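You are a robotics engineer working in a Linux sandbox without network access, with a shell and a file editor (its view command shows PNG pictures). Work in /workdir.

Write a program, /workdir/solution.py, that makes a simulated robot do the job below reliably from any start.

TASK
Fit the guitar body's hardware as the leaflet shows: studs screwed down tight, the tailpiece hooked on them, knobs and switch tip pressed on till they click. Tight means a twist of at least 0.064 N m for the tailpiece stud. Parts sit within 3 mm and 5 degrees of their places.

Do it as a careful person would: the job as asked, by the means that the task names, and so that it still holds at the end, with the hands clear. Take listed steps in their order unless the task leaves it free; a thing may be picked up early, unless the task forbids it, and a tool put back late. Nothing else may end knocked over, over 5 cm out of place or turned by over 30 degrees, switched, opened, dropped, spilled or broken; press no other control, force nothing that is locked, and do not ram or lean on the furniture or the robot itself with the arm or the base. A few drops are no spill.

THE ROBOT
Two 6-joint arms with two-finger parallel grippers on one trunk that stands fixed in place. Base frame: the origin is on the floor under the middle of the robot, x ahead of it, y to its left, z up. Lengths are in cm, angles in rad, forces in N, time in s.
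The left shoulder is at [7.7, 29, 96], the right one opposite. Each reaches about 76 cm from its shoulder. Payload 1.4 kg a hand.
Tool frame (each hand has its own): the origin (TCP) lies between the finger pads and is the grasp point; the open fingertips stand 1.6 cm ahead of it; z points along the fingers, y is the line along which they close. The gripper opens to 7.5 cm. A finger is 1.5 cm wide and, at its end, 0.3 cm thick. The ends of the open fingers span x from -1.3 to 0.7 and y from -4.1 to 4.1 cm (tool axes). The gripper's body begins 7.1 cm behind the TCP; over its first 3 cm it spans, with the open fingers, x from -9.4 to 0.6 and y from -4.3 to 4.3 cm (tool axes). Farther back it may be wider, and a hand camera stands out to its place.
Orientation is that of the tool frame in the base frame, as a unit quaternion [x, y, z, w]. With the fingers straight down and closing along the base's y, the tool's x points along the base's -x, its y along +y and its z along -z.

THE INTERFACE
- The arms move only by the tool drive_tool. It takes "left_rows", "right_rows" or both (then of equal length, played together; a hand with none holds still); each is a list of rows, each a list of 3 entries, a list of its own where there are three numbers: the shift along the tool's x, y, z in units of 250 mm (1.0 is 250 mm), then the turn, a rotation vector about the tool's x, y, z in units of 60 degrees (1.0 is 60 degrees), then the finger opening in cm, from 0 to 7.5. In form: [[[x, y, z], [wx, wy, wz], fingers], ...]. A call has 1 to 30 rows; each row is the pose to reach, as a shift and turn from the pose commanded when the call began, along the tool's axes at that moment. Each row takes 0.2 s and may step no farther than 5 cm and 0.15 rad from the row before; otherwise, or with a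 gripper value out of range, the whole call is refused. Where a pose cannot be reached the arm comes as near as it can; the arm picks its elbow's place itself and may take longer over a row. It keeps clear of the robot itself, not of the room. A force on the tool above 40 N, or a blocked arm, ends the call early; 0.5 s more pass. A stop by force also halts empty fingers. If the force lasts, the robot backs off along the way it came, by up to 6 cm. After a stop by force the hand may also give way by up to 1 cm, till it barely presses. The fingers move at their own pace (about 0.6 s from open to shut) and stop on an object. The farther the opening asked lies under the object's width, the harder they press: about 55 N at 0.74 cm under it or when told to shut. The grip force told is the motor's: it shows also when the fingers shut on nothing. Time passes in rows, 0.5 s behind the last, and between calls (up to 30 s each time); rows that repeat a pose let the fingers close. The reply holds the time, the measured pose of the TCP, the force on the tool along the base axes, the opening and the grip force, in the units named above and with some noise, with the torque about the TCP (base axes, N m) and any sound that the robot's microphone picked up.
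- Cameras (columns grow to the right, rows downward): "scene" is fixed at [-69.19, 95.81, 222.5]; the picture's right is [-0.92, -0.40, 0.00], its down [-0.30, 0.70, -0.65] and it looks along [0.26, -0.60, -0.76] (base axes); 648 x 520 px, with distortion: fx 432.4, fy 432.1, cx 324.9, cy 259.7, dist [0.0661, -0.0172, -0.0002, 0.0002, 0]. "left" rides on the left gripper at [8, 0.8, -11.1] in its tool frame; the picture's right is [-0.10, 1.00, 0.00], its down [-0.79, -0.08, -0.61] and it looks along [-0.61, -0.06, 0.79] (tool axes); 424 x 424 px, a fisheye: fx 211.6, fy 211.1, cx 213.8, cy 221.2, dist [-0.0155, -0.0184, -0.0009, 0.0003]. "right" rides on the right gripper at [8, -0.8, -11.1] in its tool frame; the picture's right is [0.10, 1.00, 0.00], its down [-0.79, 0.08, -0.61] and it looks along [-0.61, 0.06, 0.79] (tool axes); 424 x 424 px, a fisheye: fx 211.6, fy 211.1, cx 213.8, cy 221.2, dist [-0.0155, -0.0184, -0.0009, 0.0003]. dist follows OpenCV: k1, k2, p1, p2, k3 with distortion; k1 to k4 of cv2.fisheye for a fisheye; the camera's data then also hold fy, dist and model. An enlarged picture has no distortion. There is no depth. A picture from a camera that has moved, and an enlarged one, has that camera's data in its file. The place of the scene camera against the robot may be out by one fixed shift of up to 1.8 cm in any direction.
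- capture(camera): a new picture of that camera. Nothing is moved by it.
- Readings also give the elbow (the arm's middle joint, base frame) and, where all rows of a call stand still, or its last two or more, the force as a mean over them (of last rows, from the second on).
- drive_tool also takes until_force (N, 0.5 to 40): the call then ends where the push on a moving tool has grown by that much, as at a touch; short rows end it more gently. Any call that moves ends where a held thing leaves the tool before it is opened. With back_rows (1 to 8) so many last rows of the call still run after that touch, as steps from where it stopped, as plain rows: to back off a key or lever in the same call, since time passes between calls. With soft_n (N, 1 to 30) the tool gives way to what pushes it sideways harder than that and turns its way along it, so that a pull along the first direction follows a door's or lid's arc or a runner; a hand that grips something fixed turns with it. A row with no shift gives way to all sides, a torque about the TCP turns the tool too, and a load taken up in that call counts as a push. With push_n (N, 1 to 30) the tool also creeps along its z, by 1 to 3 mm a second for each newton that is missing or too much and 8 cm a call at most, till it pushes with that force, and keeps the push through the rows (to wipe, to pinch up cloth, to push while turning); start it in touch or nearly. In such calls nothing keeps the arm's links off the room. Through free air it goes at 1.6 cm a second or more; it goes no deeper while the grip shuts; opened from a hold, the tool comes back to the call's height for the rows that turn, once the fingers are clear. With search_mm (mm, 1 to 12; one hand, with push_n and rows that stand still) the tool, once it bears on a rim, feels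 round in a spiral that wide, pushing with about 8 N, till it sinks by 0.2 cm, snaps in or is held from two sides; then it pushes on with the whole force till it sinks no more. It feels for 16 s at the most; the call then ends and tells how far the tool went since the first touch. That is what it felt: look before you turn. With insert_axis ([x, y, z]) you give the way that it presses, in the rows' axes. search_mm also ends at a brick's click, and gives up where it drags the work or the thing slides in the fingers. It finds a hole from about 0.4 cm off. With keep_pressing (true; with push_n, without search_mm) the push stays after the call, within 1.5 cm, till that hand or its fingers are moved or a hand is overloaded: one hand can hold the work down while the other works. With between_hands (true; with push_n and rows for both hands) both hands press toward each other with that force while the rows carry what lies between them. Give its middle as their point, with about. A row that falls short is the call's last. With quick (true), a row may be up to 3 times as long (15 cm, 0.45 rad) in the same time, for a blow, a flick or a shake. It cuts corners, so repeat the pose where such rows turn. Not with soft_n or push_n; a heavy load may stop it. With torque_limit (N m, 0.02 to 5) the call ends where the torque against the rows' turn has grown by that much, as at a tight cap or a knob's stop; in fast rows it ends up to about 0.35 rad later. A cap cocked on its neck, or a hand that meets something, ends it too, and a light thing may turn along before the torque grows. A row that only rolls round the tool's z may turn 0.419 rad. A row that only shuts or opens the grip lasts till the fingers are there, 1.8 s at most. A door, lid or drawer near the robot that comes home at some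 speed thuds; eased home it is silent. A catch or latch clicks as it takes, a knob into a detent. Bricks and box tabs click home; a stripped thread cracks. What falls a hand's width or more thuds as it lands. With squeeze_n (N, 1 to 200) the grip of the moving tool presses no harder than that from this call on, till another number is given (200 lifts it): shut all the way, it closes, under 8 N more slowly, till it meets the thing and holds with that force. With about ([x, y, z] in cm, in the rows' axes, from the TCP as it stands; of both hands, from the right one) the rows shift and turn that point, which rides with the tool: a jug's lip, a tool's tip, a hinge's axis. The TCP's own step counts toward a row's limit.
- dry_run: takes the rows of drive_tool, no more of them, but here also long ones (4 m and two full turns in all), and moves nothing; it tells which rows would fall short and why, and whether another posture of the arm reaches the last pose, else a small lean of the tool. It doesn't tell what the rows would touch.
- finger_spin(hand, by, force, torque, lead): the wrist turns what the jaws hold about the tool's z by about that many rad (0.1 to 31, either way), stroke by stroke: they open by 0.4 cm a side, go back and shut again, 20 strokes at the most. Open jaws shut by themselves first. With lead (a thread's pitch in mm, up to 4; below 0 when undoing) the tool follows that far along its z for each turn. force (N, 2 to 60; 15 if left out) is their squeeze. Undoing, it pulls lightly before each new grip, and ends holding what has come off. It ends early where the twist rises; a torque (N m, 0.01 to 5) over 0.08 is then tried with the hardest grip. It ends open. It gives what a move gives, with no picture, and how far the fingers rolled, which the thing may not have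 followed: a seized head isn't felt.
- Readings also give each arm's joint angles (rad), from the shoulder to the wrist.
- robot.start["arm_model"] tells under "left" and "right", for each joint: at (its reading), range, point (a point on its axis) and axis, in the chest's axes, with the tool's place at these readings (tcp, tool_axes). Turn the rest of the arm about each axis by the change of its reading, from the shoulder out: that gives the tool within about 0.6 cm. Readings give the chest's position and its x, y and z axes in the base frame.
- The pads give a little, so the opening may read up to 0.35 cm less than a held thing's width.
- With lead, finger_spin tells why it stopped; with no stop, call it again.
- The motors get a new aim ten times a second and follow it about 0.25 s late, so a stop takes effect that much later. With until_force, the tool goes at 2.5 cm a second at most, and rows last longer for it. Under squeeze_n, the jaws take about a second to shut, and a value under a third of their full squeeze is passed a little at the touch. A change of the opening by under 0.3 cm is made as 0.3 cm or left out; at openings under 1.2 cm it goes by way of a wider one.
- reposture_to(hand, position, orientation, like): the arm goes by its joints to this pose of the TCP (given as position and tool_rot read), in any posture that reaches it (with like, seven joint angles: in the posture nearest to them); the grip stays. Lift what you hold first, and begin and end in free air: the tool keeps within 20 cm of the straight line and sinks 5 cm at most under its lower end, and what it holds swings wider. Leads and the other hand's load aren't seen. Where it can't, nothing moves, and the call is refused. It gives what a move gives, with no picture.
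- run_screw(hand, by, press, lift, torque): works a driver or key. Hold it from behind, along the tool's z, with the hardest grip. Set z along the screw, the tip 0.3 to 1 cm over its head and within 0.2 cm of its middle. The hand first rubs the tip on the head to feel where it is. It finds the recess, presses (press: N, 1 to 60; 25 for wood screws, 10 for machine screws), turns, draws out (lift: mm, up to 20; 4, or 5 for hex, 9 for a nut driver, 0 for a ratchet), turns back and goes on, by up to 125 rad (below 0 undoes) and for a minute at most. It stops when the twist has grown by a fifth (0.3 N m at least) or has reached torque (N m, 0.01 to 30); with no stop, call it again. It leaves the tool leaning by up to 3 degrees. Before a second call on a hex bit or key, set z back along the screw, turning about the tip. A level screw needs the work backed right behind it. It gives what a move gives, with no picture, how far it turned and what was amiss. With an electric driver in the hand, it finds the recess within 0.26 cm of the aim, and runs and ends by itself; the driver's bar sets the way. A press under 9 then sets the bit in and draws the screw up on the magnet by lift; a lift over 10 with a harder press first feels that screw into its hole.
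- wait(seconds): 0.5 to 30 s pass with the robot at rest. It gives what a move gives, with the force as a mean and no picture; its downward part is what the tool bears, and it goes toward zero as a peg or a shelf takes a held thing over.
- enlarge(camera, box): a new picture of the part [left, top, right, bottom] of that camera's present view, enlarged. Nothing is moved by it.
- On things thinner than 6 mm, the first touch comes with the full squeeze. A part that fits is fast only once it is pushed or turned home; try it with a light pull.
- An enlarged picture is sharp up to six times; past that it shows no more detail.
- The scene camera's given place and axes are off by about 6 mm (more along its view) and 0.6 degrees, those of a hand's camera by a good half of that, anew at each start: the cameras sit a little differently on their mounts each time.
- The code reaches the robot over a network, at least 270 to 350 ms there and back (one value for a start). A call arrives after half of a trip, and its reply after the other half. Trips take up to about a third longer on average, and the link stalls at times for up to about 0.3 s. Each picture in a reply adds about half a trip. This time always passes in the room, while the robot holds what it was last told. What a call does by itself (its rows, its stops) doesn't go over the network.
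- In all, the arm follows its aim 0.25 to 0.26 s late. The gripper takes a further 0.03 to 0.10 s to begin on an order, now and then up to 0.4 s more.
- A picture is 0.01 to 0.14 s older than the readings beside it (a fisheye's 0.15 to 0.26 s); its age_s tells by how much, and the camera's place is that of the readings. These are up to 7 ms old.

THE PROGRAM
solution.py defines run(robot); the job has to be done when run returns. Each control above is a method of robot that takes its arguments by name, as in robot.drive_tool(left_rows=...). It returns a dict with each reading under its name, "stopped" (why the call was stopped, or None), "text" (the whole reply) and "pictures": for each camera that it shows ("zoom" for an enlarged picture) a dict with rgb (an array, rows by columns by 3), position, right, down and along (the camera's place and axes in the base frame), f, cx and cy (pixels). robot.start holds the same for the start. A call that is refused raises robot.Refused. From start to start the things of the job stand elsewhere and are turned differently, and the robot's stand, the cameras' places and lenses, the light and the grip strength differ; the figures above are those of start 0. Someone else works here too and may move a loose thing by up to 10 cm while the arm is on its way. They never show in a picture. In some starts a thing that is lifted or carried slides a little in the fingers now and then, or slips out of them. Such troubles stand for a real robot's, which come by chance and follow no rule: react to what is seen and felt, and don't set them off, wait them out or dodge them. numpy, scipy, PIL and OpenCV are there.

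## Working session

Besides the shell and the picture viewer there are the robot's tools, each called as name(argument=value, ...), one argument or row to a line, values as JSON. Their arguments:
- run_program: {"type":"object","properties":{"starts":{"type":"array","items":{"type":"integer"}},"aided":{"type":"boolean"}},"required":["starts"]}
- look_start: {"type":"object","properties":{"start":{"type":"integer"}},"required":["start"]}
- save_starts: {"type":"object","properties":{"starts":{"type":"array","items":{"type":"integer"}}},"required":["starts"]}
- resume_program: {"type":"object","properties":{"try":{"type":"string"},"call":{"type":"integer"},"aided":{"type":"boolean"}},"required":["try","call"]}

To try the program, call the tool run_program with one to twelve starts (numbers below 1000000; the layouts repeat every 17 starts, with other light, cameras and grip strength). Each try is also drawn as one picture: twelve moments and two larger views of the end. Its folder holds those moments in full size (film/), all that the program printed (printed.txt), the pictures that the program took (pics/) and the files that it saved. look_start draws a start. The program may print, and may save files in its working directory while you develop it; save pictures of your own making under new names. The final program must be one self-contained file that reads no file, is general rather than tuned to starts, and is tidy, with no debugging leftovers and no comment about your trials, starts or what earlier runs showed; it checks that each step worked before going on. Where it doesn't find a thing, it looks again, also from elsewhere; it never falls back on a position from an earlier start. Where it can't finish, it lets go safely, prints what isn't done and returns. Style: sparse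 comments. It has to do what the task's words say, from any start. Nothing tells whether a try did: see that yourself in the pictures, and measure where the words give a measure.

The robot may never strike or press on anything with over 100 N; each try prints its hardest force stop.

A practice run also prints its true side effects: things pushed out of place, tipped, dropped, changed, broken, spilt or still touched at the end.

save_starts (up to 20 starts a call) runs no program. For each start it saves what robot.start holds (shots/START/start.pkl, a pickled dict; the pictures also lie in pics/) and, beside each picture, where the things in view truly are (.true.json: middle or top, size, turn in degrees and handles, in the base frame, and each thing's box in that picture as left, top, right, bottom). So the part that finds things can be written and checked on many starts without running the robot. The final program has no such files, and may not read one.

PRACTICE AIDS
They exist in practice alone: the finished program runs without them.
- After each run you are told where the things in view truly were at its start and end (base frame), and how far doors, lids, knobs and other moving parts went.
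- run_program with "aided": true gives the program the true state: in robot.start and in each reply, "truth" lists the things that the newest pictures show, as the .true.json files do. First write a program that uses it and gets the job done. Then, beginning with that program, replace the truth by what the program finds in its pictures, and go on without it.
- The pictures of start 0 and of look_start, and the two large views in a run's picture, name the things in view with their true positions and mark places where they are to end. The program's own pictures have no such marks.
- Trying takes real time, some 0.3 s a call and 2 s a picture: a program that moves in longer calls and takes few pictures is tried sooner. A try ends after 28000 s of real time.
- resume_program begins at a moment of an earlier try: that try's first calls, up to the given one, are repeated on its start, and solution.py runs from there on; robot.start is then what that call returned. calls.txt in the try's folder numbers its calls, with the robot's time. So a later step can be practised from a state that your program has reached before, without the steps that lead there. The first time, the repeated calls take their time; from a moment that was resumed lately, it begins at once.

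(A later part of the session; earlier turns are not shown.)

```bash
cd /workdir; cat src/m_work.py src/n_job.py
```

```text
# ---------------------------------------------------------------- handling

TIPS = np.array([0, 0, 1.5])
# The height at which a part meets its fitting, how far it must sink to be in, and how far it sinks freely.
FEEDS = {PICKUP: (0, 0.5, 1.05), STUD: (0.12, 0.15, 0.3), TAILPIECE: (0.14, 0, 0), BRIDGE: (1.64, 0.5, 0.9),
         KNOB: (1.43, 0.35, 0.8), TIP: (1.91, 0.35, 0.56)}


def height_on(part, T, goal):
    """How far above its goal a part sits on its fitting; None if it isn't on it."""
    error = gap(goal, part.nearest(T, goal))
    askew = np.degrees(norm(error[3:5 if part.round else 6]))
    lean, height = (9, 1.05) if part.round else (4, 0.27)
    return error[2] if norm(error[:2]) < 0.25 and askew < lean and -0.4 < error[2] < height else None


class Handler(Finder):
    def close_up(self, thing):
        return thing.centre, 1.2 + 1.2 * thing.part.shape.span

    def rake(self, thing):
        """Draws a far part nearer with the flat of the shut fingers, which reach farther that way than in a hold."""
        arm, relief = self.nearer(thing.centre), Relief(self.relief(thing).height, thing.centre)
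        out, (side, lean) = (thing.centre - arm.cal.shoulder) * [1, 1, 0], combinations((-1, 1), range(41, 60, 3))
        R, back = facing(heading(out) + 90 * side, 0, -side * lean), pose(-3.5 * unit(out))
        end = np.r_[thing.centre[:2], thing.points[:, 2].max() - 0.4] + 1.1 * unit(out)
        H = pose(end - R @ (1.7 * Z), R)
        cost = self.strain(arm, H, 0, relief) + self.strain(arm, back @ H, 0, relief) + lean / 40
        blocked = relief.at(apply(back, thing.points), 0.5).max() > thing.part.floor(thing.T) + 0.3
        if norm(out) < 58 or blocked or cost.min() == np.inf:
            return False
        H = H[cost.argmin()]
        self.use(arm)
        arm.jaws(0, squeeze_n=20)
        self.travel(arm, raised(H, 2), 1)
        arm.line(raised(H, 0.4))
        arm.feel(H, [0.2, 0.2, 0.1, 3, 3, 5], TIPS)
        note('down', self, arm, H)
        arm.line(back @ H, 1)
        arm.line(raised(arm.tool, 3))
        thing.T, thing.shunned = pose(-1.3 * unit(out)) @ thing.T, []
        return True

    def grab(self, thing, plan):
        part, (cost, arm, K, opening, sound) = thing.part, plan.pick()
        if cost > 15 and self.rake(thing):
            return
        if cost == np.inf:
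            self.doubt(thing)
            raise Trouble('no hold of the %s will do' % part.name)
        self.use(arm)
        thing.shunned.append(thing.T @ K)
        arm.jaws(opening)
        hover = 0.35 + thing.points[:, 2].max() - apply(thing.T @ K, Fingers(0).points())[:, 2].min()
        self.travel(arm, raised(thing.T @ K, hover), 1)
        close, relief = self.view(arm, self.close_up(thing))[1], self.relief(thing)
        fit = self.refit(part, thing.T, [close], looseness(thing.T, 0.25, 3, 0.15), relief, 0.7)
        shown = (close.shows(thing.points) & ~relief.hides(thing.points + 0.15 * Z, close.eye)).mean()
        note('hover', self, thing, close, fit, shown)
        if fit.all_round(close) > (0.25 if shown > 0.9 else 0.35):
            thing.T = part.nearest(fit.T, thing.T)
        elif shown > 0.9:
            raise Trouble('the %s is not under the hand' % part.name)
        H = thing.T @ K
        arm.settle(raised(H, hover), [0.15, 0.15, 0.3, 1, 1, 2], TIPS, 3)
        arm.line(raised(H, 0.2))
        arm.feel(H, [0.08, 0.08, 0.05, 0.7, 0.7, 1.5], TIPS, 4)
        note('down', self, arm, H)
        arm.jaws(0, squeeze_n=part.squeeze)
        if arm.width < 0.6 * part.size.min():
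            arm.jaws(opening)
            arm.line(raised(arm.tool, 2))
            raise Trouble('the fingers missed the %s' % part.name)
        T, arm.held, thing.arm, thing.width, thing.sound = thing.T, thing, arm, arm.width, sound
        thing.T = T
        arm.line(raised(arm.tool, 2))
        thing.G = self.squeezed(thing)
        thing.taken, thing.score = thing.shunned.pop(), 1.5
        self.regard(thing, arm.picture(*self.close_up(thing)), 0.15)

    def squeezed(self, thing):
        """The pose in the hand after the pads have centred the part and turned it flat to themselves."""
        G, part = thing.G, thing.part
        if part.round:
            wide = abs(thing.width - part.size[2]) < abs(thing.width - part.size[0])
            ends = abs(G[1, 2]) > (0.5 if wide else 0.85)
            R = swing(G[:3, 2], np.sign(G[1, 2]) * Y if ends else unit(G[:3, 2] * [1, 0, 1]))
        else:
            R = swing(G[:3, 1], np.sign(G[1, 1]) * Y)
        pivot = apply(G, part.waist * Z)
        G = pose(pivot, R) @ pose(-pivot) @ G
        return pose(-part.centre(G)[1] * Y) @ G

    def regard(self, thing, shot, slack=0.05):
        """Finds the held part in the fingers, where it may have slid."""
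        arm, part, T = thing.arm, thing.part, thing.T
        if arm.width < 0.6 * part.size.min():
            self.release(thing, 3)
            self.forget(thing)
        aslant = max(norm(np.cross(T[:3, 2], unit(thing.centre - shot.eye))), 0.15) if part.round else 1
        relief = self.relief()
        prior = spread(arm.tool, [slack, 0.05, slack, 1.5 * aslant, 25 * slack * aslant, 1.5 * aslant])
        fit = self.refit(part, T, [shot], prior, relief, 3 * slack + 0.1)
        score = fit.all_round(shot)
        note('regard', self, thing, shot, fit, score)
        if score < 0.4:
            prior, pivot = spread(arm.tool, [0.4, 0.1, 0.4, 5, 10, 5]), apply(arm.tool, 1.2 * Z)
            starts = [moved(T, np.r_[arm.tool[:3, :3] @ [x, 0, z], arm.tool[:3, 1] * a], pivot) for x, z, a in
                      zip(*combinations((-0.5, 0, 0.5), (-0.4, 0, 0.4), (-0.5, -0.25, 0, 0.25, 0.5)))]
            other = max((self.refit(part, U, [shot], prior, relief) for U in starts), key=lambda f: f.all_round(shot))
            note('regard', self, thing, shot, other, other.all_round(shot))
            if other.all_round(shot) > max(score + 0.1, 0.45):
                fit, score = other, other.all_round(shot)
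        if score > 0.32:
            thing.T = part.nearest(fit.T, T)
        thing.sound &= score > 0.32 and abs(thing.G[1, 2]) < 0.12 and (part.round or abs(thing.G[1, 0]) < 0.12)

    def watch(self, thing):
        self.regard(thing, self.view(thing.arm, self.close_up(thing))[1])

    def release(self, thing, rise=2.5):
        arm = thing.arm
        T, thing.arm, arm.held = thing.T, None, None
        thing.T = T
        arm.jaws(min(max(arm.width, thing.width) + 0.9, 7.5))
        arm.line(raised(arm.tool, rise))

    def carry(self, thing, T):
        G = thing.G
        self.travel(thing.arm, T @ inv(G), 1)
        self.watch(thing)
        if norm(gap(G, thing.G) * [1, 1, 1, 3, 3, 3]) > 0.5:
            raise Trouble('the %s slid in the fingers' % thing.part.name)

    def holding(self, thing, T):
        """The tool pose that has the held thing at T."""
        return thing.part.nearest(T, thing.T) @ inv(thing.G)

    def lay(self, thing, T):
        """Sets the held thing down on the body's top, to be taken anew."""
        arm = thing.arm
        self.carry(thing, raised(T, 1.2))
        H = self.holding(thing, T)
        H = raised(H, max(0, 0.05 - self.relief().clearance(apply(H, Fingers(arm.width + 0.9).points()), 0).min()))
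        arm.line(raised(H, 0.2))
        arm.feel(H, [0.3, 0.3, 0.05, 2, 2, 5], TIPS)
        if thing.part is TIP and T[2, 2] > 0.97:
            arm.push(arm.tool, -3 * Z, thing.G[:3, 3])
            arm.relax()
        note('lay', self, thing)
        self.release(thing)
        thing.eyes = []

    def touch(self, thing, H):
        """The height that the held thing seems to have when it is set down lightly from the tool pose H."""
        arm, point = thing.arm, thing.G[:3, 3]
        arm.line(raised(H, 0.35))
        arm.settle(raised(H, 0.3), [0.1, 0.1, 0.15, 2, 2, 8], point, 4)
        arm.feel(H, [0.15, 0.15, 0.07, 2, 2, 8], point)
        arm.push(H, -3 * Z, point)
        arm.relax()
        height = thing.T[2, 3]
        note('touch', self, thing, H)
        arm.line(raised(arm.tool, 0.4))
        return height

    def feed(self, thing, goal):
        """Lowers the held part into or onto its fitting, as far as it goes under a light push."""
        arm, part = thing.arm, thing.part
        mouth, enough, depth = FEEDS[part]
        fine = np.array([0.04, 0.04, 0.07, 0.8, 0.8, 4 if part.round else 0.3])

        def at(z, offset=0):
            return self.holding(thing, pose(offset + (z - goal[2, 3]) * Z) @ goal)

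        self.carry(thing, raised(goal, mouth + 1 - goal[2, 3]))
        across = unit(arm.tool[:3, 1] * [1, 1, 0])
        if part is STUD:
            mouth = np.clip(self.touch(thing, at(mouth, 0.55 * across)), mouth - 0.4, mouth + 0.4)
        for a, b in ((0, 0), (1, 0), (-1, 0), (2, 0), (-2, 0), (0, 1), (0, -1))[:5 + 2 * (thing.failures > 0)]:
            offset = 0.11 * (a * np.cross(across, Z) + b * across)
            arm.line(at(mouth + 0.3, offset))
            arm.settle(at(mouth + 0.25, offset), 2 * fine, thing.G[:3, 3], 4)
            self.watch(thing)
            if not thing.sound:
                break
            arm.settle(at(mouth + 0.15, offset), fine, thing.G[:3, 3], 8)
            for z in np.linspace(mouth - 0.1, mouth - depth, 2 + int(depth / 0.3)):
                arm.feel(at(z, offset * (z > mouth - enough)), fine * (1 if z > mouth - enough else 2), thing.G[:3, 3])
                note('feed', self, thing, goal, z)
                if thing.T[2, 3] > z + 0.2:
                    break
            for force in (3, 6):
                if force == 3 or thing.T[2, 3] > mouth - max(enough, depth - 0.4):
                    arm.push(at(thing.T[2, 3], offset), -force * Z, thing.G[:3, 3])
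                    arm.relax()
                    note('feed', self, thing, goal, -force)
            self.watch(thing)
            if thing.T[2, 3] < mouth - enough and norm((thing.T - goal)[:2, 3]) < 0.45:
                if part in CLICKS:
                    self.click(arm, thing, at(thing.T[2, 3]), thing.G[:3, 3], CLICKS[part])
                return self.release(thing)
            arm.line(raised(arm.tool, max(0.1, mouth + 0.3 - thing.T[2, 3])))
        thing.sound = False
        raise Trouble('the %s did not go in' % part.name)

    def click(self, arm, thing, H, point, most):
        """Bears down harder and harder from the pose H, until the thing is heard to snap on.

        A push that is cut short as blocked falls short of its force, so one more may follow.
        """
        arm.heard = ''
        with suppress(Trouble):
            for force in range(7, 38, 6):
                reply = arm.push(raised(H, np.clip(gap(H, arm.tool)[2], -0.6, 0)), -force * Z, point)
                note('press', self, arm, H, force)
                if 'snap' in arm.heard or force >= most + 6 * bool(reply['stopped']):
                    break
        arm.relax()
        thing.clicked |= 'snap' in arm.heard

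    def hook(self, thing, goal):
        """Slides the tailpiece's slots onto the necks of the studs, gently enough not to shift the body."""
        arm, fine = thing.arm, np.array([0.04, 0.1, 0.03, 0.7, 0.4, 0.5])

        def at(y, z):
            return self.holding(thing, pose([0, y, z]) @ goal)

        self.carry(thing, pose([0, 1.7, 1.8]) @ goal)
        for z in (0, 0.07, -0.06, 0.13):
            arm.line(at(1.7, 0.3))
            arm.feel(at(1.6, z + 0.05), 2 * fine, thing.G[:3, 3], 4)
            self.watch(thing)
            arm.feel(at(1.5, z), fine, thing.G[:3, 3], 6)
            with suppress(Trouble):
                for y in (1.15, 0.8, 0.45, 0.1):
                    arm.feel(at(y, z), fine, thing.G[:3, 3])
                    note('feed', self, thing, goal, y)
                    if thing.T[1, 3] > goal[1, 3] + y + 0.3:
                        break
            for force in (2, 4):
                arm.push(at(thing.T[1, 3] - goal[1, 3], z), -force * Y, thing.G[:3, 3])
                note('feed', self, thing, goal, -force)
            arm.relax()
            self.watch(thing)
            if thing.T[1, 3] < goal[1, 3] + 0.15:
                return self.release(thing)
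            arm.line(at(1.7, z), 0.6)
        thing.sound = False
        raise Trouble('the tailpiece did not go on')

    def inspect(self, arm, thing, goal, close=None):
        """How far above its goal a part sits on its fitting."""
        part, relief = thing.part, self.relief(thing)
        close = close or self.view(arm, self.close_up(thing))[1]
        fits = [self.refit(part, raised(goal, height), [close], spread(goal, [0.06, 0.06, 0.3, 2, 2, 1.5]), relief)
                for height in (0, 0.35, 0.7, 1.05)]
        fit = max(fits, key=lambda f: f.all_round(close))
        note('inspect', self, thing, goal, close, fit)
        height = height_on(part, fit.T, goal)
        thing.fitted = height is not None and fit.all_round(close) > (0.5 if part is TIP else 0.33)
        if not thing.fitted:
            raise Trouble('the %s is not seen in its place' % part.name)
        thing.T = fit.T
        return height

    def screw(self, thing, goal):
        """Turns a stud down, stroke by stroke, until the wrist's lag and torque show twice that the fingers slip."""
        options, relief = [], self.relief(thing)
        for arm in self.arms:
            out = heading(goal[:3, 3] - arm.cal.shoulder)
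            for lean in (0, 3, 6, 9, 12):
                R = turn(level(out - 90), lean) @ facing(out + np.linspace(97, -97, 10), 0)
                H = pose(goal[:3, 3] + 1.47 * Z - R @ [-0.05, 0, 1.7], R)
                options.append((np.minimum(self.strain(arm, H, 2.6, relief), 50).mean() + lean / 8, arm, H))
        _, arm, H = min(options, key=lambda o: o[0])
        self.use(arm)
        arm.jaws(2.6)
        self.travel(arm, raised(H[0], 2.2), 1)
        height, twists, tight = max(self.inspect(arm, thing, goal), 0), thing.twists, False
        arm.line(raised(H[0], height))
        arm.settle(raised(H[0], height), [0.12, 0.12, 0.1, 2, 2, 5], TIPS, 3)

        def stroke(poses, **options):
            path = [arm.q]
            for T in poses:
                path.append(arm.reach(T, path[-1], arm.way))
            reply = arm.follow(path[2:], quick=True, **options)
            note('stroke', self, arm, options)
            return np.inf if reply['stopped'] else 10 * (arm.q[5] - arm.aim[5]) + arm.twist

        for _ in range(18):
            arm.jaws(0, squeeze_n=30)
            if arm.width < 0.9:
                break
            lower = max(height - 0.068, 0)
            twists.append(stroke(raised(H, np.linspace(height, lower, len(H)) - 0.08), free=False))
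            height, tight = lower, len(twists) > 1 and min(twists[-2:]) > np.clip(min(twists) + 0.26, 0.42, 0.57)
            if tight:
                break
            arm.jaws(2.6)
            stroke(raised(H[::-1], height))
        arm.jaws(2.6)
        arm.line(raised(arm.tool, 2.5))
        return self.inspect(arm, thing, goal) < 0.22 and tight

    def press(self, thing, goal):
        """Presses on a part with shut fingers until it clicks."""
        R = facing(*combinations(range(-180, 180, 15), (-12, -6, 0)))
        H, relief, options = hand(apply(goal, thing.part.size * Z), R, 0), self.relief(thing), []
        for arm in self.arms:
            cost = self.strain(arm, H, 0, relief, 37) + 5 * abs(R[:, 2, 0]) + shunning(H, thing.shunned)
            cost += (arm is not self.busy) + max(norm(goal[:3, 3] - arm.cal.shoulder) - 45, 0) / 4
            options.append((cost.min(), arm, H[cost.argmin()]))
        _, arm, H = min(options, key=lambda o: o[0])
        self.use(arm)
        thing.shunned.append(H)
        arm.jaws(0, squeeze_n=20)
        self.travel(arm, raised(H, 3), 1)
        height = max(self.inspect(arm, thing, goal), 0.1)
        if thing.clicked and height < 0.3:
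            return True
        arm.line(raised(H, height + 0.3))
        arm.settle(raised(H, height + 0.15), [0.06, 0.06, 0.1, 2, 2, 5], TIPS, 5)
        arm.feel(raised(H, height - 0.1), [0.06, 0.06, 0.1, 2, 2, 5], TIPS, 2)
        self.click(arm, thing, raised(H, height), TIPS, 37)
        arm.line(raised(H, 3))
        return self.inspect(arm, thing, goal) < (0.3 if thing.clicked else 0.05)


# ---------------------------------------------------------------- the job

class Seat:
    """A place on the body, the thing meant for it, and whether that has been made fast there."""

    def __init__(self, part, at, z):
        self.part, self.goal, self.thing, self.plan, self.fast = part, pose(np.r_[at, z]), None, None, False

    @property
    def rest(self):
        """The pose to which the part sinks by itself."""
        mouth, _, depth = FEEDS[self.part]
        return pose(np.r_[self.goal[:2, 3], mouth - depth])

    @property
    def done(self):
        return self.fast and self.thing.fitted


class Fitter(Handler):
    def __init__(self, robot):
        super().__init__(robot)
        self.seats = [Seat(part, at, z) for part, places, z in (
            (PICKUP, CAVITIES, -1.2), (STUD, BUSHINGS, -0.92), (TAILPIECE, [(0, 8.92)], 0.14),
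            (BRIDGE, [POSTS.mean(0)], 0.7), (KNOB, POTS, 0.31), (TIP, [SWITCH], 0.76)) for at in places]
        self.shaken = False

    def sits(self, thing, goal):
        """Whether a thing is on its fitting, by a look from one side or another."""
        for _ in range(2):
            arm, distance = self.nearer(goal[:3, 3]), 13 + 0.6 * thing.part.shape.span
            self.use(arm)
            self.travel(arm, self.viewpoint(arm, thing.part.centre(goal), distance, 1, thing.eyes[-2:]))
            thing.eyes.append(arm.camera[:3, 3])
            with suppress(Trouble):
                self.inspect(arm, thing, goal)
                return True
        return False

    def fetch(self, seat):
        """Takes up a thing for a seat, unless the last one turns out to sit there."""
        last = thing = seat.thing
        if last and last not in self.things and last.centre[2] > -1:
            with suppress(Trouble):
                self.retrieve(last, seat.rest)
        if not (last in self.things and last.near(seat.goal[:3, 3], 2)):
            thing = seat.thing = self.find(seat.part, last.centre if last else self.busy.tool[:3, 3])
        if thing.near(seat.goal[:3, 3], 1) and self.sits(thing, seat.goal):
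            return
        self.locate(thing)
        thing.fitted = height_on(seat.part, thing.T, seat.goal) is not None
        if not thing.fitted:
            if thing is not last or not seat.plan:
                seat.plan = Plan(self, thing, seat.rest)
            seat.fast, thing.clicked, thing.home = False, False, None
            self.grab(thing, seat.plan)

    def advance(self, seat):
        """Takes the next step toward filling a seat."""
        thing, part = seat.thing, seat.part
        if thing and thing.arm:
            arm, (T, final) = thing.arm, seat.plan.place()
            if not final:
                return self.lay(thing, T)
            self.shaken = True
            (self.hook if part is TAILPIECE else self.feed)(thing, T)
            thing.fitted = True
            if thing.clicked or not part.round:
                seat.fast = self.inspect(arm, thing, seat.goal) < 0.3
        elif thing and thing.fitted:
            self.shaken |= part.round
            seat.fast = not part.round or (self.screw if part is STUD else self.press)(thing, seat.goal)
        else:
            self.fetch(seat)

    def fill(self, seat):
        patience = 45
        while not seat.done:
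            patience -= 1
            if patience < 0 and seat.thing and seat.thing.clicked:
                return
            if patience < 0:
                raise Hopeless('the %s would not go into its place' % seat.part.name)
            try:
                if self.shaken and not self.busy.held:
                    self.shaken = False
                    with suppress(Trouble):
                        self.trace(self.busy)
                if self.blind > 1:
                    self.reorient(self.busy)
                self.advance(seat)
            except (Trouble, ValueError, cv2.error) as trouble:
                print('Trying again:', trouble)
                patience -= 2
                self.recover(seat.thing)
        seat.thing.home = seat.goal

    def recover(self, thing):
        if thing:
            thing.failures += 1
            thing.eyes.append(self.busy.camera[:3, 3])
        if thing in self.things and not thing.fitted and not thing.arm:
            if thing.failures > 1 and thing.score < 0.57:
                self.things.remove(thing)
                self.duds += [thing.centre] * 2
            thing.score = min(thing.score, max(thing.score - 0.35, 0.55))
        if thing and thing.arm:
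            with suppress(Trouble):
                thing.arm.jaws(0)
                self.watch(thing)

    def review(self):
        """Looks whether everything is still in its place."""
        for side in (0, 1):
            seats = [seat for seat in self.seats if (seat.goal[1, 3] > 1) == side]
            arm, middle = self.busy, np.mean([seat.goal[:3, 3] for seat in seats], 0)
            with suppress(Trouble):
                self.travel(arm, self.viewpoint(arm, middle, 24, 8))
                self.view(arm)
            for seat in seats:
                with suppress(Trouble):
                    self.inspect(arm, seat.thing, seat.goal, arm.picture(*self.close_up(seat.thing)))

    def work(self):
        self.survey()
        for seat in self.seats:
            self.fill(seat)
        self.review()
        for seat in self.seats:
            self.fill(seat)

    def leave(self):
        """Puts down whatever is still held and takes both hands away."""
        for seat in self.seats:
            thing = seat.thing
            if thing and thing.arm:
                thing.sound = False
                with suppress(Trouble):
                    self.lay(thing, seat.plan.place()[0])
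            if thing and thing.arm:
                with suppress(Trouble):
                    drop = self.relief().clearance(thing.points, 0).min()
                    thing.arm.line(raised(thing.arm.tool, -max(drop - 0.2, 0)))
                    self.release(thing)
        for arm in self.arms:
            for _ in range(2):
                with suppress(Trouble):
                    self.park(arm)


def run(robot):
    fitter = Fitter(robot)
    try:
        fitter.work()
    except Exception as reason:
        print('Giving up:', reason)
    fitter.leave()
    undone = [seat.part.name for seat in fitter.seats if not seat.done]
    print('Not fitted: ' + ', '.join(undone) if undone else 'All the hardware is fitted.')
```

```bash
cd /workdir; cat src/l_plan.py src/h_parts.py; cat dev/build.py
```

```text
# ---------------------------------------------------------------- choosing holds

CLICKS = {KNOB: 31, TIP: 25}    # the hardest push (N) to snap a part on


def hand(point, R, depth):
    """Tool poses that have the pads on a point and the fingertips depth cm under it."""
    up = R[..., 2, 0]
    offset = R[..., 0] * np.interp(up, [-0.42, 0.42], [0.65, -0.75])[..., None] + 1.7 * R[..., 2]
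    offset[..., 2] = 1.7 * R[..., 2, 2] + np.minimum(0.65 * up, -0.75 * up) + depth
    return pose(point - offset, R)


def holds(part, T, skews=range(0, 360, 15), rolls=(-20, -10, 0, 10, 20), spares=(1.8, 0.7), shifts=(0,), steepest=-51):
    """Ways to take a resting part: the tool's poses in the part's frame, the openings, the risks,
    and which holds are sound enough to fit the part with."""
    lying = part.round and abs(T[2, 2]) < 0.97
    skew, tilt, roll, spare, shift = combinations(skews, range(steepest, 46, 3), rolls, spares, shifts)
    off = abs((skew + 90) % 180 - 90) * (lying or not part.round)
    ends = lying & (off > 50)
    point = np.where(ends[:, None], part.centre(T), apply(T, part.waist * Z))
    yaw, depth = heading(T[:3, 2 if lying else 0]) + skew, np.minimum(0.55, point[:, 2] - part.floor(T) - 0.12)
    point = point + shift[:, None] * level(yaw)
    K = inv(T) @ hand(point, facing(yaw, tilt, roll), np.where(shift, 0.3, depth))
    P = placed(inv(K), part.shape.all_edges(50 * Z)[::2, 0])
    opening = 2 * np.where(abs(P[..., 0]) < 1.7, abs(P[..., 1]), 0).max(1) + spare
    risk = np.where(ends, 1.5 + (90 - off) / 10, off / 10) + (roll / 11) ** 2 + 0.7 * (spare < 1)
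    risk += ((tilt + 10) / 55) ** 2
    keep = (opening < 7.5) & (lying | (off < 35)) & ~(ends & (abs(shift) > 0.4))
    keep &= (shift == 0) | part.shape.inside(apply(inv(T), point + 0.1 * np.sign(shift)[:, None] * level(yaw)))
    return K[keep], opening[keep], (risk + 3 * abs(shift))[keep], ((off == 0) & (roll == 0) & (shift == 0))[keep]


def shunning(H, failed):
    """A cost for tool poses that are like some that have failed."""
    return sum(3 * pinch(np.hypot(angle(H[:, :3, 0], U[:3, 0]), 10 * norm(H[:, :3, 3] - U[:3, 3], axis=1)), 0, 45)
               for U in failed)


class Plan:
    """The easiest way to bring a thing to its goal, with rests on the body's top where one hold won't do."""

    def __init__(self, bench, thing, goal):
        self.bench, self.thing, self.part, self.relief = bench, thing, thing.part, bench.relief(thing)
        self.goals = goal @ (np.eye(4)[None] if self.part is BRIDGE else self.part.spins)
        self.rests = None

    def level(self, K):
        """Spins holds about a round part's axis, so that they come from above when it lies."""
        down = np.cross(K[:, :3, 1], Z)
        down *= np.sign((down * K[:, :3, 2]).sum(1))[:, None]
        down = np.where(norm(down, axis=1)[:, None] > 0.2, down, K[:, :3, 2])
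        return pose(R=turn(Z, -heading(down.T))) @ K if self.part.round else K

    def finish(self, arm, K):
        """The cost of each hold at each pose of the goal. The tip's lean shows only if it is held from above."""
        H = self.goals @ K[:, None]
        slant = 1 + H[..., 2, 2]
        cost = self.bench.strain(arm, H, self.part.size[1] + 0.9, self.relief, CLICKS.get(self.part, 0))
        cost += (7 if self.part is KNOB else 4) * slant
        return np.where((self.part is TIP) & (slant > 0.03), np.inf, cost)

    def set_down(self, arm, K):
        """The cost of each hold at each rest, with what follows from there."""
        if self.rests is None:
            self.weigh_rests()
        H = self.rests @ self.level(K)[:, None]
        drop = np.maximum(0.08 - (H[..., 2, :3] @ Fingers(2).points().T).min(-1) - H[..., 2, 3], 0)
        cost = self.bench.strain(arm, raised(H, drop), self.part.size[1] + 1.8, self.relief)
        return cost + self.later[arm] + 3 * drop

    def weigh_rests(self):
        part, bench = self.part, self.bench
        spots = grid([-14, -14], [15, 20], 3.5, 0).reshape(-1, 3)
        spots = spots[(bench.body.flat(spots) > 2.6) & (self.relief.at(spots, 2.4) < 0.05)]
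        R = turn(Z, np.arange(0, 360, 20)) @ turn(Y, np.array(part.lays))[:, None, None]
        rests = part.resting(R, spots[:, None])
        P = placed(rests, part.shape.points)
        room = np.where((bench.body.flat(P) > 0.6).all(-1) & (self.relief.at(P, 0.7) < 0.05).all(-1), 0, np.inf)
        room += pinch(bench.body.flat(spots), 2, 4.5)[:, None]
        found = [holds(part, T, (0,) if part.round and abs(T[2, 2]) > 0.97 else (0, 180), (0,), (1.8,))
                 for T in rests[:, 0, 0]]
        K = self.level(np.concatenate([f[0] for f in found]))
        risk = np.concatenate([np.where(np.arange(len(found)) == k, f[2][:, None], np.inf)
                               for k, f in enumerate(found)])
        there = [bench.strain(arm, rests @ K[:, None, None, None], part.size[1] + 1.8, self.relief)
                 for arm in bench.arms]
        direct = [self.finish(arm, K).min(1) for arm in bench.arms]
        later = np.full((2,) + room.shape, np.inf)
        for _ in range(3):
            onward = np.minimum(direct, (there + later[:, None]).min((2, 3, 4)))
            value = (there + (onward[..., None] + risk)[..., None, None]).min(1)
            if part.round:
                value = np.where(abs(rests[..., 2, 2]) > 0.97, value.min(-1, keepdims=True), value)
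            later = 2.5 + room + np.minimum(value, value[::-1] + 1)
        rank = later.min(0).argsort(1).argsort(1)
        best = np.argsort(later.min(0) + 0.4 * rank, axis=None)[:450]
        self.rests, self.later = rests.reshape(-1, 4, 4)[best], dict(zip(bench.arms, later.reshape(2, -1)[:, best]))

    def options(self, arm, **kinds):
        K, opening, risk, sound = holds(self.part, self.thing.T, **kinds)
        H, relief = self.thing.T @ K, self.bench.relief(self.thing).cluttered(self.thing.centre)
        cost = risk + self.bench.strain(arm, H, opening, relief) + 0.5 * (arm is not self.bench.busy)
        cost += shunning(H, self.thing.shunned)
        order = np.argsort(cost)[:(cost < np.inf).sum()]
        onward, i = np.full(len(K), np.inf), order[sound[order]]
        onward[i] = self.finish(arm, K[i]).min(1)
        if len(order) and (cost + onward).min() > cost.min() + 3.5:
            i = np.r_[order[:30], i[:400:5]]
            onward[i] = np.minimum(onward[i], self.set_down(arm, K[i]).min(1))
        return [(cost[i] + onward[i], arm, K[i], opening[i], sound[i]) for i in order if onward[i] < np.inf]

    def pick(self):
        """The least cost, with its arm, hold and opening, and whether that hold is sound."""
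        options = [o for arm in self.bench.arms for o in self.options(arm)]
        if all(o[0] > 9 for o in options):
            shifts = np.array([-3.5, -2.7, -1.8, -1, 0, 1, 1.8, 2.7]) * (0.3 if self.part.round else 0.6)
            options += [o for arm in self.bench.arms
                        for o in self.options(arm, rolls=(-8, 0, 8), shifts=shifts, steepest=-54)]
        note('pick', self, *min(options, key=lambda o: o[0], default=(np.inf,) * 5))
        return min(options, key=lambda o: o[0], default=(np.inf,) * 5)

    def place(self):
        """Where to put the held thing next, and whether that is its goal."""
        thing, K = self.thing, inv(self.thing.G)[None]
        direct = self.finish(thing.arm, K)[0] + (0 if thing.sound else np.inf)
        if direct.min() > 3.5:
            cost = self.set_down(thing.arm, K)[0]
            if cost.min() < direct.min():
                return self.rests[cost.argmin()] @ self.level(K)[0] @ thing.G, False
        if direct.min() == np.inf:
            thing.shunned.append(thing.taken)
            return thing.taken @ thing.G, False
        return self.goals[direct.argmin()], True
# ---------------------------------------------------------------- the parts
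# A part's frame has its origin in the middle of the end that goes down, and z up as fitted.

def tailpiece_shape():
    section = [(-0.85, 0), (0.85, 0), (0.85, 0.8), (0.36, 1.35), (-0.42, 1.35), (-0.85, 0.8)]
    ears = [block([side * x0, y0, 0.2], [side * x1, y1, 0.68]) for side in (-1, 1)
            for x0, x1, y0, y1 in ((3.28, 5.06, 0.29, 0.84), (3.28, 3.64, -0.84, 0.29), (4.56, 5.06, -0.84, 0.29))]
    creases = np.vstack([stroke([-3.28, y, z], [3.28, y, z], Z, 0.4) for y, z in section[3:5]])
    return Group(Placed(Prism(section, -3.28, 3.28), frame([Y, Z, X])), *ears, marks=creases)


def bridge_shape():
    holes = [shifted(ring(0.215, 0.87, 12), [x, 0]) for x in POSTS[:, 0]]
    return Group(Prism(rounded(8.77, 1.35, 0.674), 0, 0.87, 0.2), block([-2.95, -0.2, 0.87], [2.95, 0.2, 1.15], 9),
                 marks=np.vstack(holes + [loop(rounded(6.1, 1.0, 0), 0.87, 0.3)]))


class Part:
    """A kind of part, of which the job has `count`.

    It rests at some tilts, each with a step of the headings to try; its plainest edges then lie at about
    the height `brow`. It is taken at the height `waist`, and may be set down at the tilts `lays`.
    """

    def __init__(self, name, count, shape, brow, rests, period=360, waist=0.0, squeeze=30, lays=(0,), contrast=1.0):
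        self.name, self.count, self.shape, self.brow, self.contrast = name, count, shape, brow, contrast
        self.waist, self.squeeze, self.lays, self.round = waist, squeeze, lays, isinstance(shape, Lathe)
        self.middle, self.size = (shape.points.min(0) + shape.points.max(0)) / 2, np.ptp(shape.points, axis=0)
        self.rests = [turn(Z, np.arange(0, period, step)) @ turn(Y, tilt) for tilt, step in rests]
        self.spins = pose(R=turn(Z, np.arange(0, 360, 15 if self.round else period)))

    def resting(self, R, spot):
        """The pose with the middle over a spot of a level surface."""
        lowest = ((self.shape.points - self.middle) @ R[..., 2, :, None]).min(-2)
        return pose(spot - lowest * Z - R @ self.middle, R)

    def nearest(self, T, like):
        """The pose that looks the same as T and is turned most like another."""
        if self.round:
            return pose(T[:3, 3], swing(like[:3, 2], T[:3, 2]) @ like[:3, :3])
        return max(T @ self.spins, key=lambda U: U[:3, 0] @ like[:3, 0])

    def centre(self, T):
        return apply(T, self.middle)

    def floor(self, T):
        return apply(T, self.shape.points)[:, 2].min()


PICKUP = Part('pickup', 2, Prism(rounded(8.64, 3.53, 0.65, 3), 0, 2.23, 0.25), 2.23, [(0, 5)], 180, 1.85, 25)
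STUD = Part('stud', 2, Lathe([(0.29, 0), (0.385, 0.1), (0.385, 1.04), (0.648, 1.04), (0.648, 1.175), (0.38, 1.175),
                              (0.38, 1.86), (0.648, 1.86), (0.648, 2.175), (0.605, 2.22)],
                             [(0.29, 0), (0.648, 1.04), (0.648, 1.175), (0.648, 1.86), (0.648, 2.175), (0.605, 2.22)],
                             0.08),
            0.7, [(90, 10), (0, 360), (180, 360)], waist=1.6, lays=(90,), contrast=0.79)
TAILPIECE = Part('tailpiece', 1, tailpiece_shape(), 0.8, [(0, 4)], waist=0.5)
BRIDGE = Part('bridge', 1, bridge_shape(), 0.87, [(0, 4)], 180, waist=0.5)
KNOB = Part('knob', 3, Lathe([(1.25, 0), (1.185, 1.42), (1.055, 1.58)],
                             [(0.31, 0), (1.25, 0), (1.185, 1.42), (1.055, 1.58), (0.86, 1.585)]),
            1.4, [(0, 360), (180, 360), (92, 15), (37, 20)], waist=1.05, squeeze=35, lays=(0, 92, 180))
TIP = Part('switch tip', 1, Lathe([(0.363, 0), (0.484, 1.22), (0.444, 1.566), (0.2, 1.772)],
                                  [(0.363, 0), (0.191, 0), (0.444, 1.566), (0.2, 1.772)], 0.06),
           0.45, [(84.5, 10), (96.5, 10), (0, 360)], waist=1.22, squeeze=25, lays=(84.5, 0))
KNOB_BOARD = Part('knob board', 1, Prism(rounded(12.5, 12.5, 0), 0, 1.03, 0.6), 1.03, [(0, 3)], 90)
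PARTS_BOARD = Part('parts board', 1, Prism(rounded(27, 13, 0), 0, 1.58, 0.8), 1.58, [(0, 2)], 180)
LANDMARKS = PICKUP, BRIDGE, KNOB
BOARDS, LARGE, SMALL = (KNOB_BOARD, PARTS_BOARD), (PICKUP, TAILPIECE, BRIDGE), (STUD, KNOB, TIP)


def peaks(score, apart, count):
    """The cells of the highest summits of a map."""
    top = np.argwhere(score >= cv2.dilate(score, np.ones((2 * int(apart) + 1,) * 2)))
    return top[np.argsort(-score[tuple(top.T)])[:count]]


def edge_maps(colour, seen):
    """How plain an edge each pixel shows, for eight directions of its normal."""
    gx, gy = np.gradient(colour / 0.07, axis=(0, 1))
    a = np.arange(8) * np.pi / 8
    plain = np.array([np.minimum(norm(gx * c + gy * s, axis=2), 1) for c, s in zip(np.cos(a), np.sin(a))])
    maps = (plain - 0.6 * np.roll(plain, 4, 0)) * seen + 0.25 * (1 - seen)
    return [cv2.dilate(m.astype(np.float32), np.ones((2, 2))) for m in maps]


def likely_poses(part, shot, spot, radius, count):
    """Slides the part's outline over the picture near a spot of a surface; gives the best poses of each tilt."""
    px, z = min(np.clip(45 / part.shape.span, 3.5, 18), 1.1 * shot.scale(spot)), spot[2] + part.brow
    slide, half = int(radius * px), int(0.75 * part.shape.span * px) + 2
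    maps = edge_maps(*shot.plan(grid(spot - (slide + half) / px, spot + (slide + half + 0.5) / px, 1 / px, z)))
    best = []
    for rests in part.rests:
        found, kept = [], []
        for T in part.resting(rests, spot):
            samples = carried(T, part.shape.edges(apply(inv(T), shot.eye)))
            rays = np.array([samples[:, 0], samples[:, 0] + 0.01 * samples[:, 1]]) - shot.eye
            here, ahead = (shot.eye + rays * (z - shot.eye[2]) / rays[..., 2:] - spot)[..., :2] * px
            bins = np.round(np.arctan2(*((ahead - here) * [1, -1]).T) * 8 / np.pi).astype(int) % 8
            cells = np.unique(np.c_[np.clip(np.round(here + half + 0.5), 0, 2 * half).astype(int), bins], axis=0)
            score = sum(maps[k][i:i + 2 * slide + 1, j:j + 2 * slide + 1] for i, j, k in cells) / len(cells)
            found += [(score[i, j], pose([(i - slide) / px, (j - slide) / px, 0]) @ T)
                      for i, j in peaks(score, px, 1 + int(radius / 4))]
        for _, T in sorted(found, key=lambda f: -f[0]):
            if len(kept) < count and all(norm(gap(T, U) * [1, 1, 1, 4, 4, 4]) > 1 for U in kept):
                kept.append(T)
        best += kept
    return best


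def specks(shot, spot, radius, count):
    """Places that stand out from their surroundings in every direction, with how much they do."""
    P = grid(spot - radius - 2, spot + radius + 2, 0.12, spot[2] + 0.6)
    colour, seen = shot.plan(P)
    light = colour.mean(2)
    channels = np.dstack([light, -light, 2 * (colour[..., :2].mean(2) - colour[..., 2])])
    ends = np.round(15 + 15 * ring(1, 0, 24)[:, 0, :2]).astype(int).tolist()
    bars = [cv2.line(np.zeros((31, 31), np.uint8), ends[k], ends[k + 12], 1) for k in range(12)]
    rest = channels - np.max([cv2.morphologyEx(channels, cv2.MORPH_OPEN, bar & bar[::-1, ::-1]) for bar in bars], 0)
    score = cv2.GaussianBlur(np.clip(rest.max(2) - 0.02, 0, 0.3) * seen, (0, 0), 3.5)
    score = score * (norm(P - spot, axis=2) < radius)
    return [(score[i, j], P[i, j]) for i, j in peaks(score, 10, count) if seen[i, j] > 0.5]


import sys,glob,re,numpy as np
def text(extra=()):
    s=''.join(open(f).read() for f in sorted(glob.glob('/workdir/src/[a-z]_*.py')))
    if '#OUTLINE#' in s:
        O=np.load('/workdir/dev/outline.npy')
        s=s.replace('#OUTLINE#','\n'.join('    '+' '.join('(%.2f, %.2f),'%tuple(p) for p in O[i:i+6]) for i in range(0,len(O),6)))
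    return s+''.join(open(f).read() for f in extra)
if __name__=='__main__':
    s=text(sys.argv[1:])
    if len(sys.argv)==1: s=re.sub(r'(?m)^ *note\(.*\n','',s)
    open('/workdir/solution.py','w').write(s)
```

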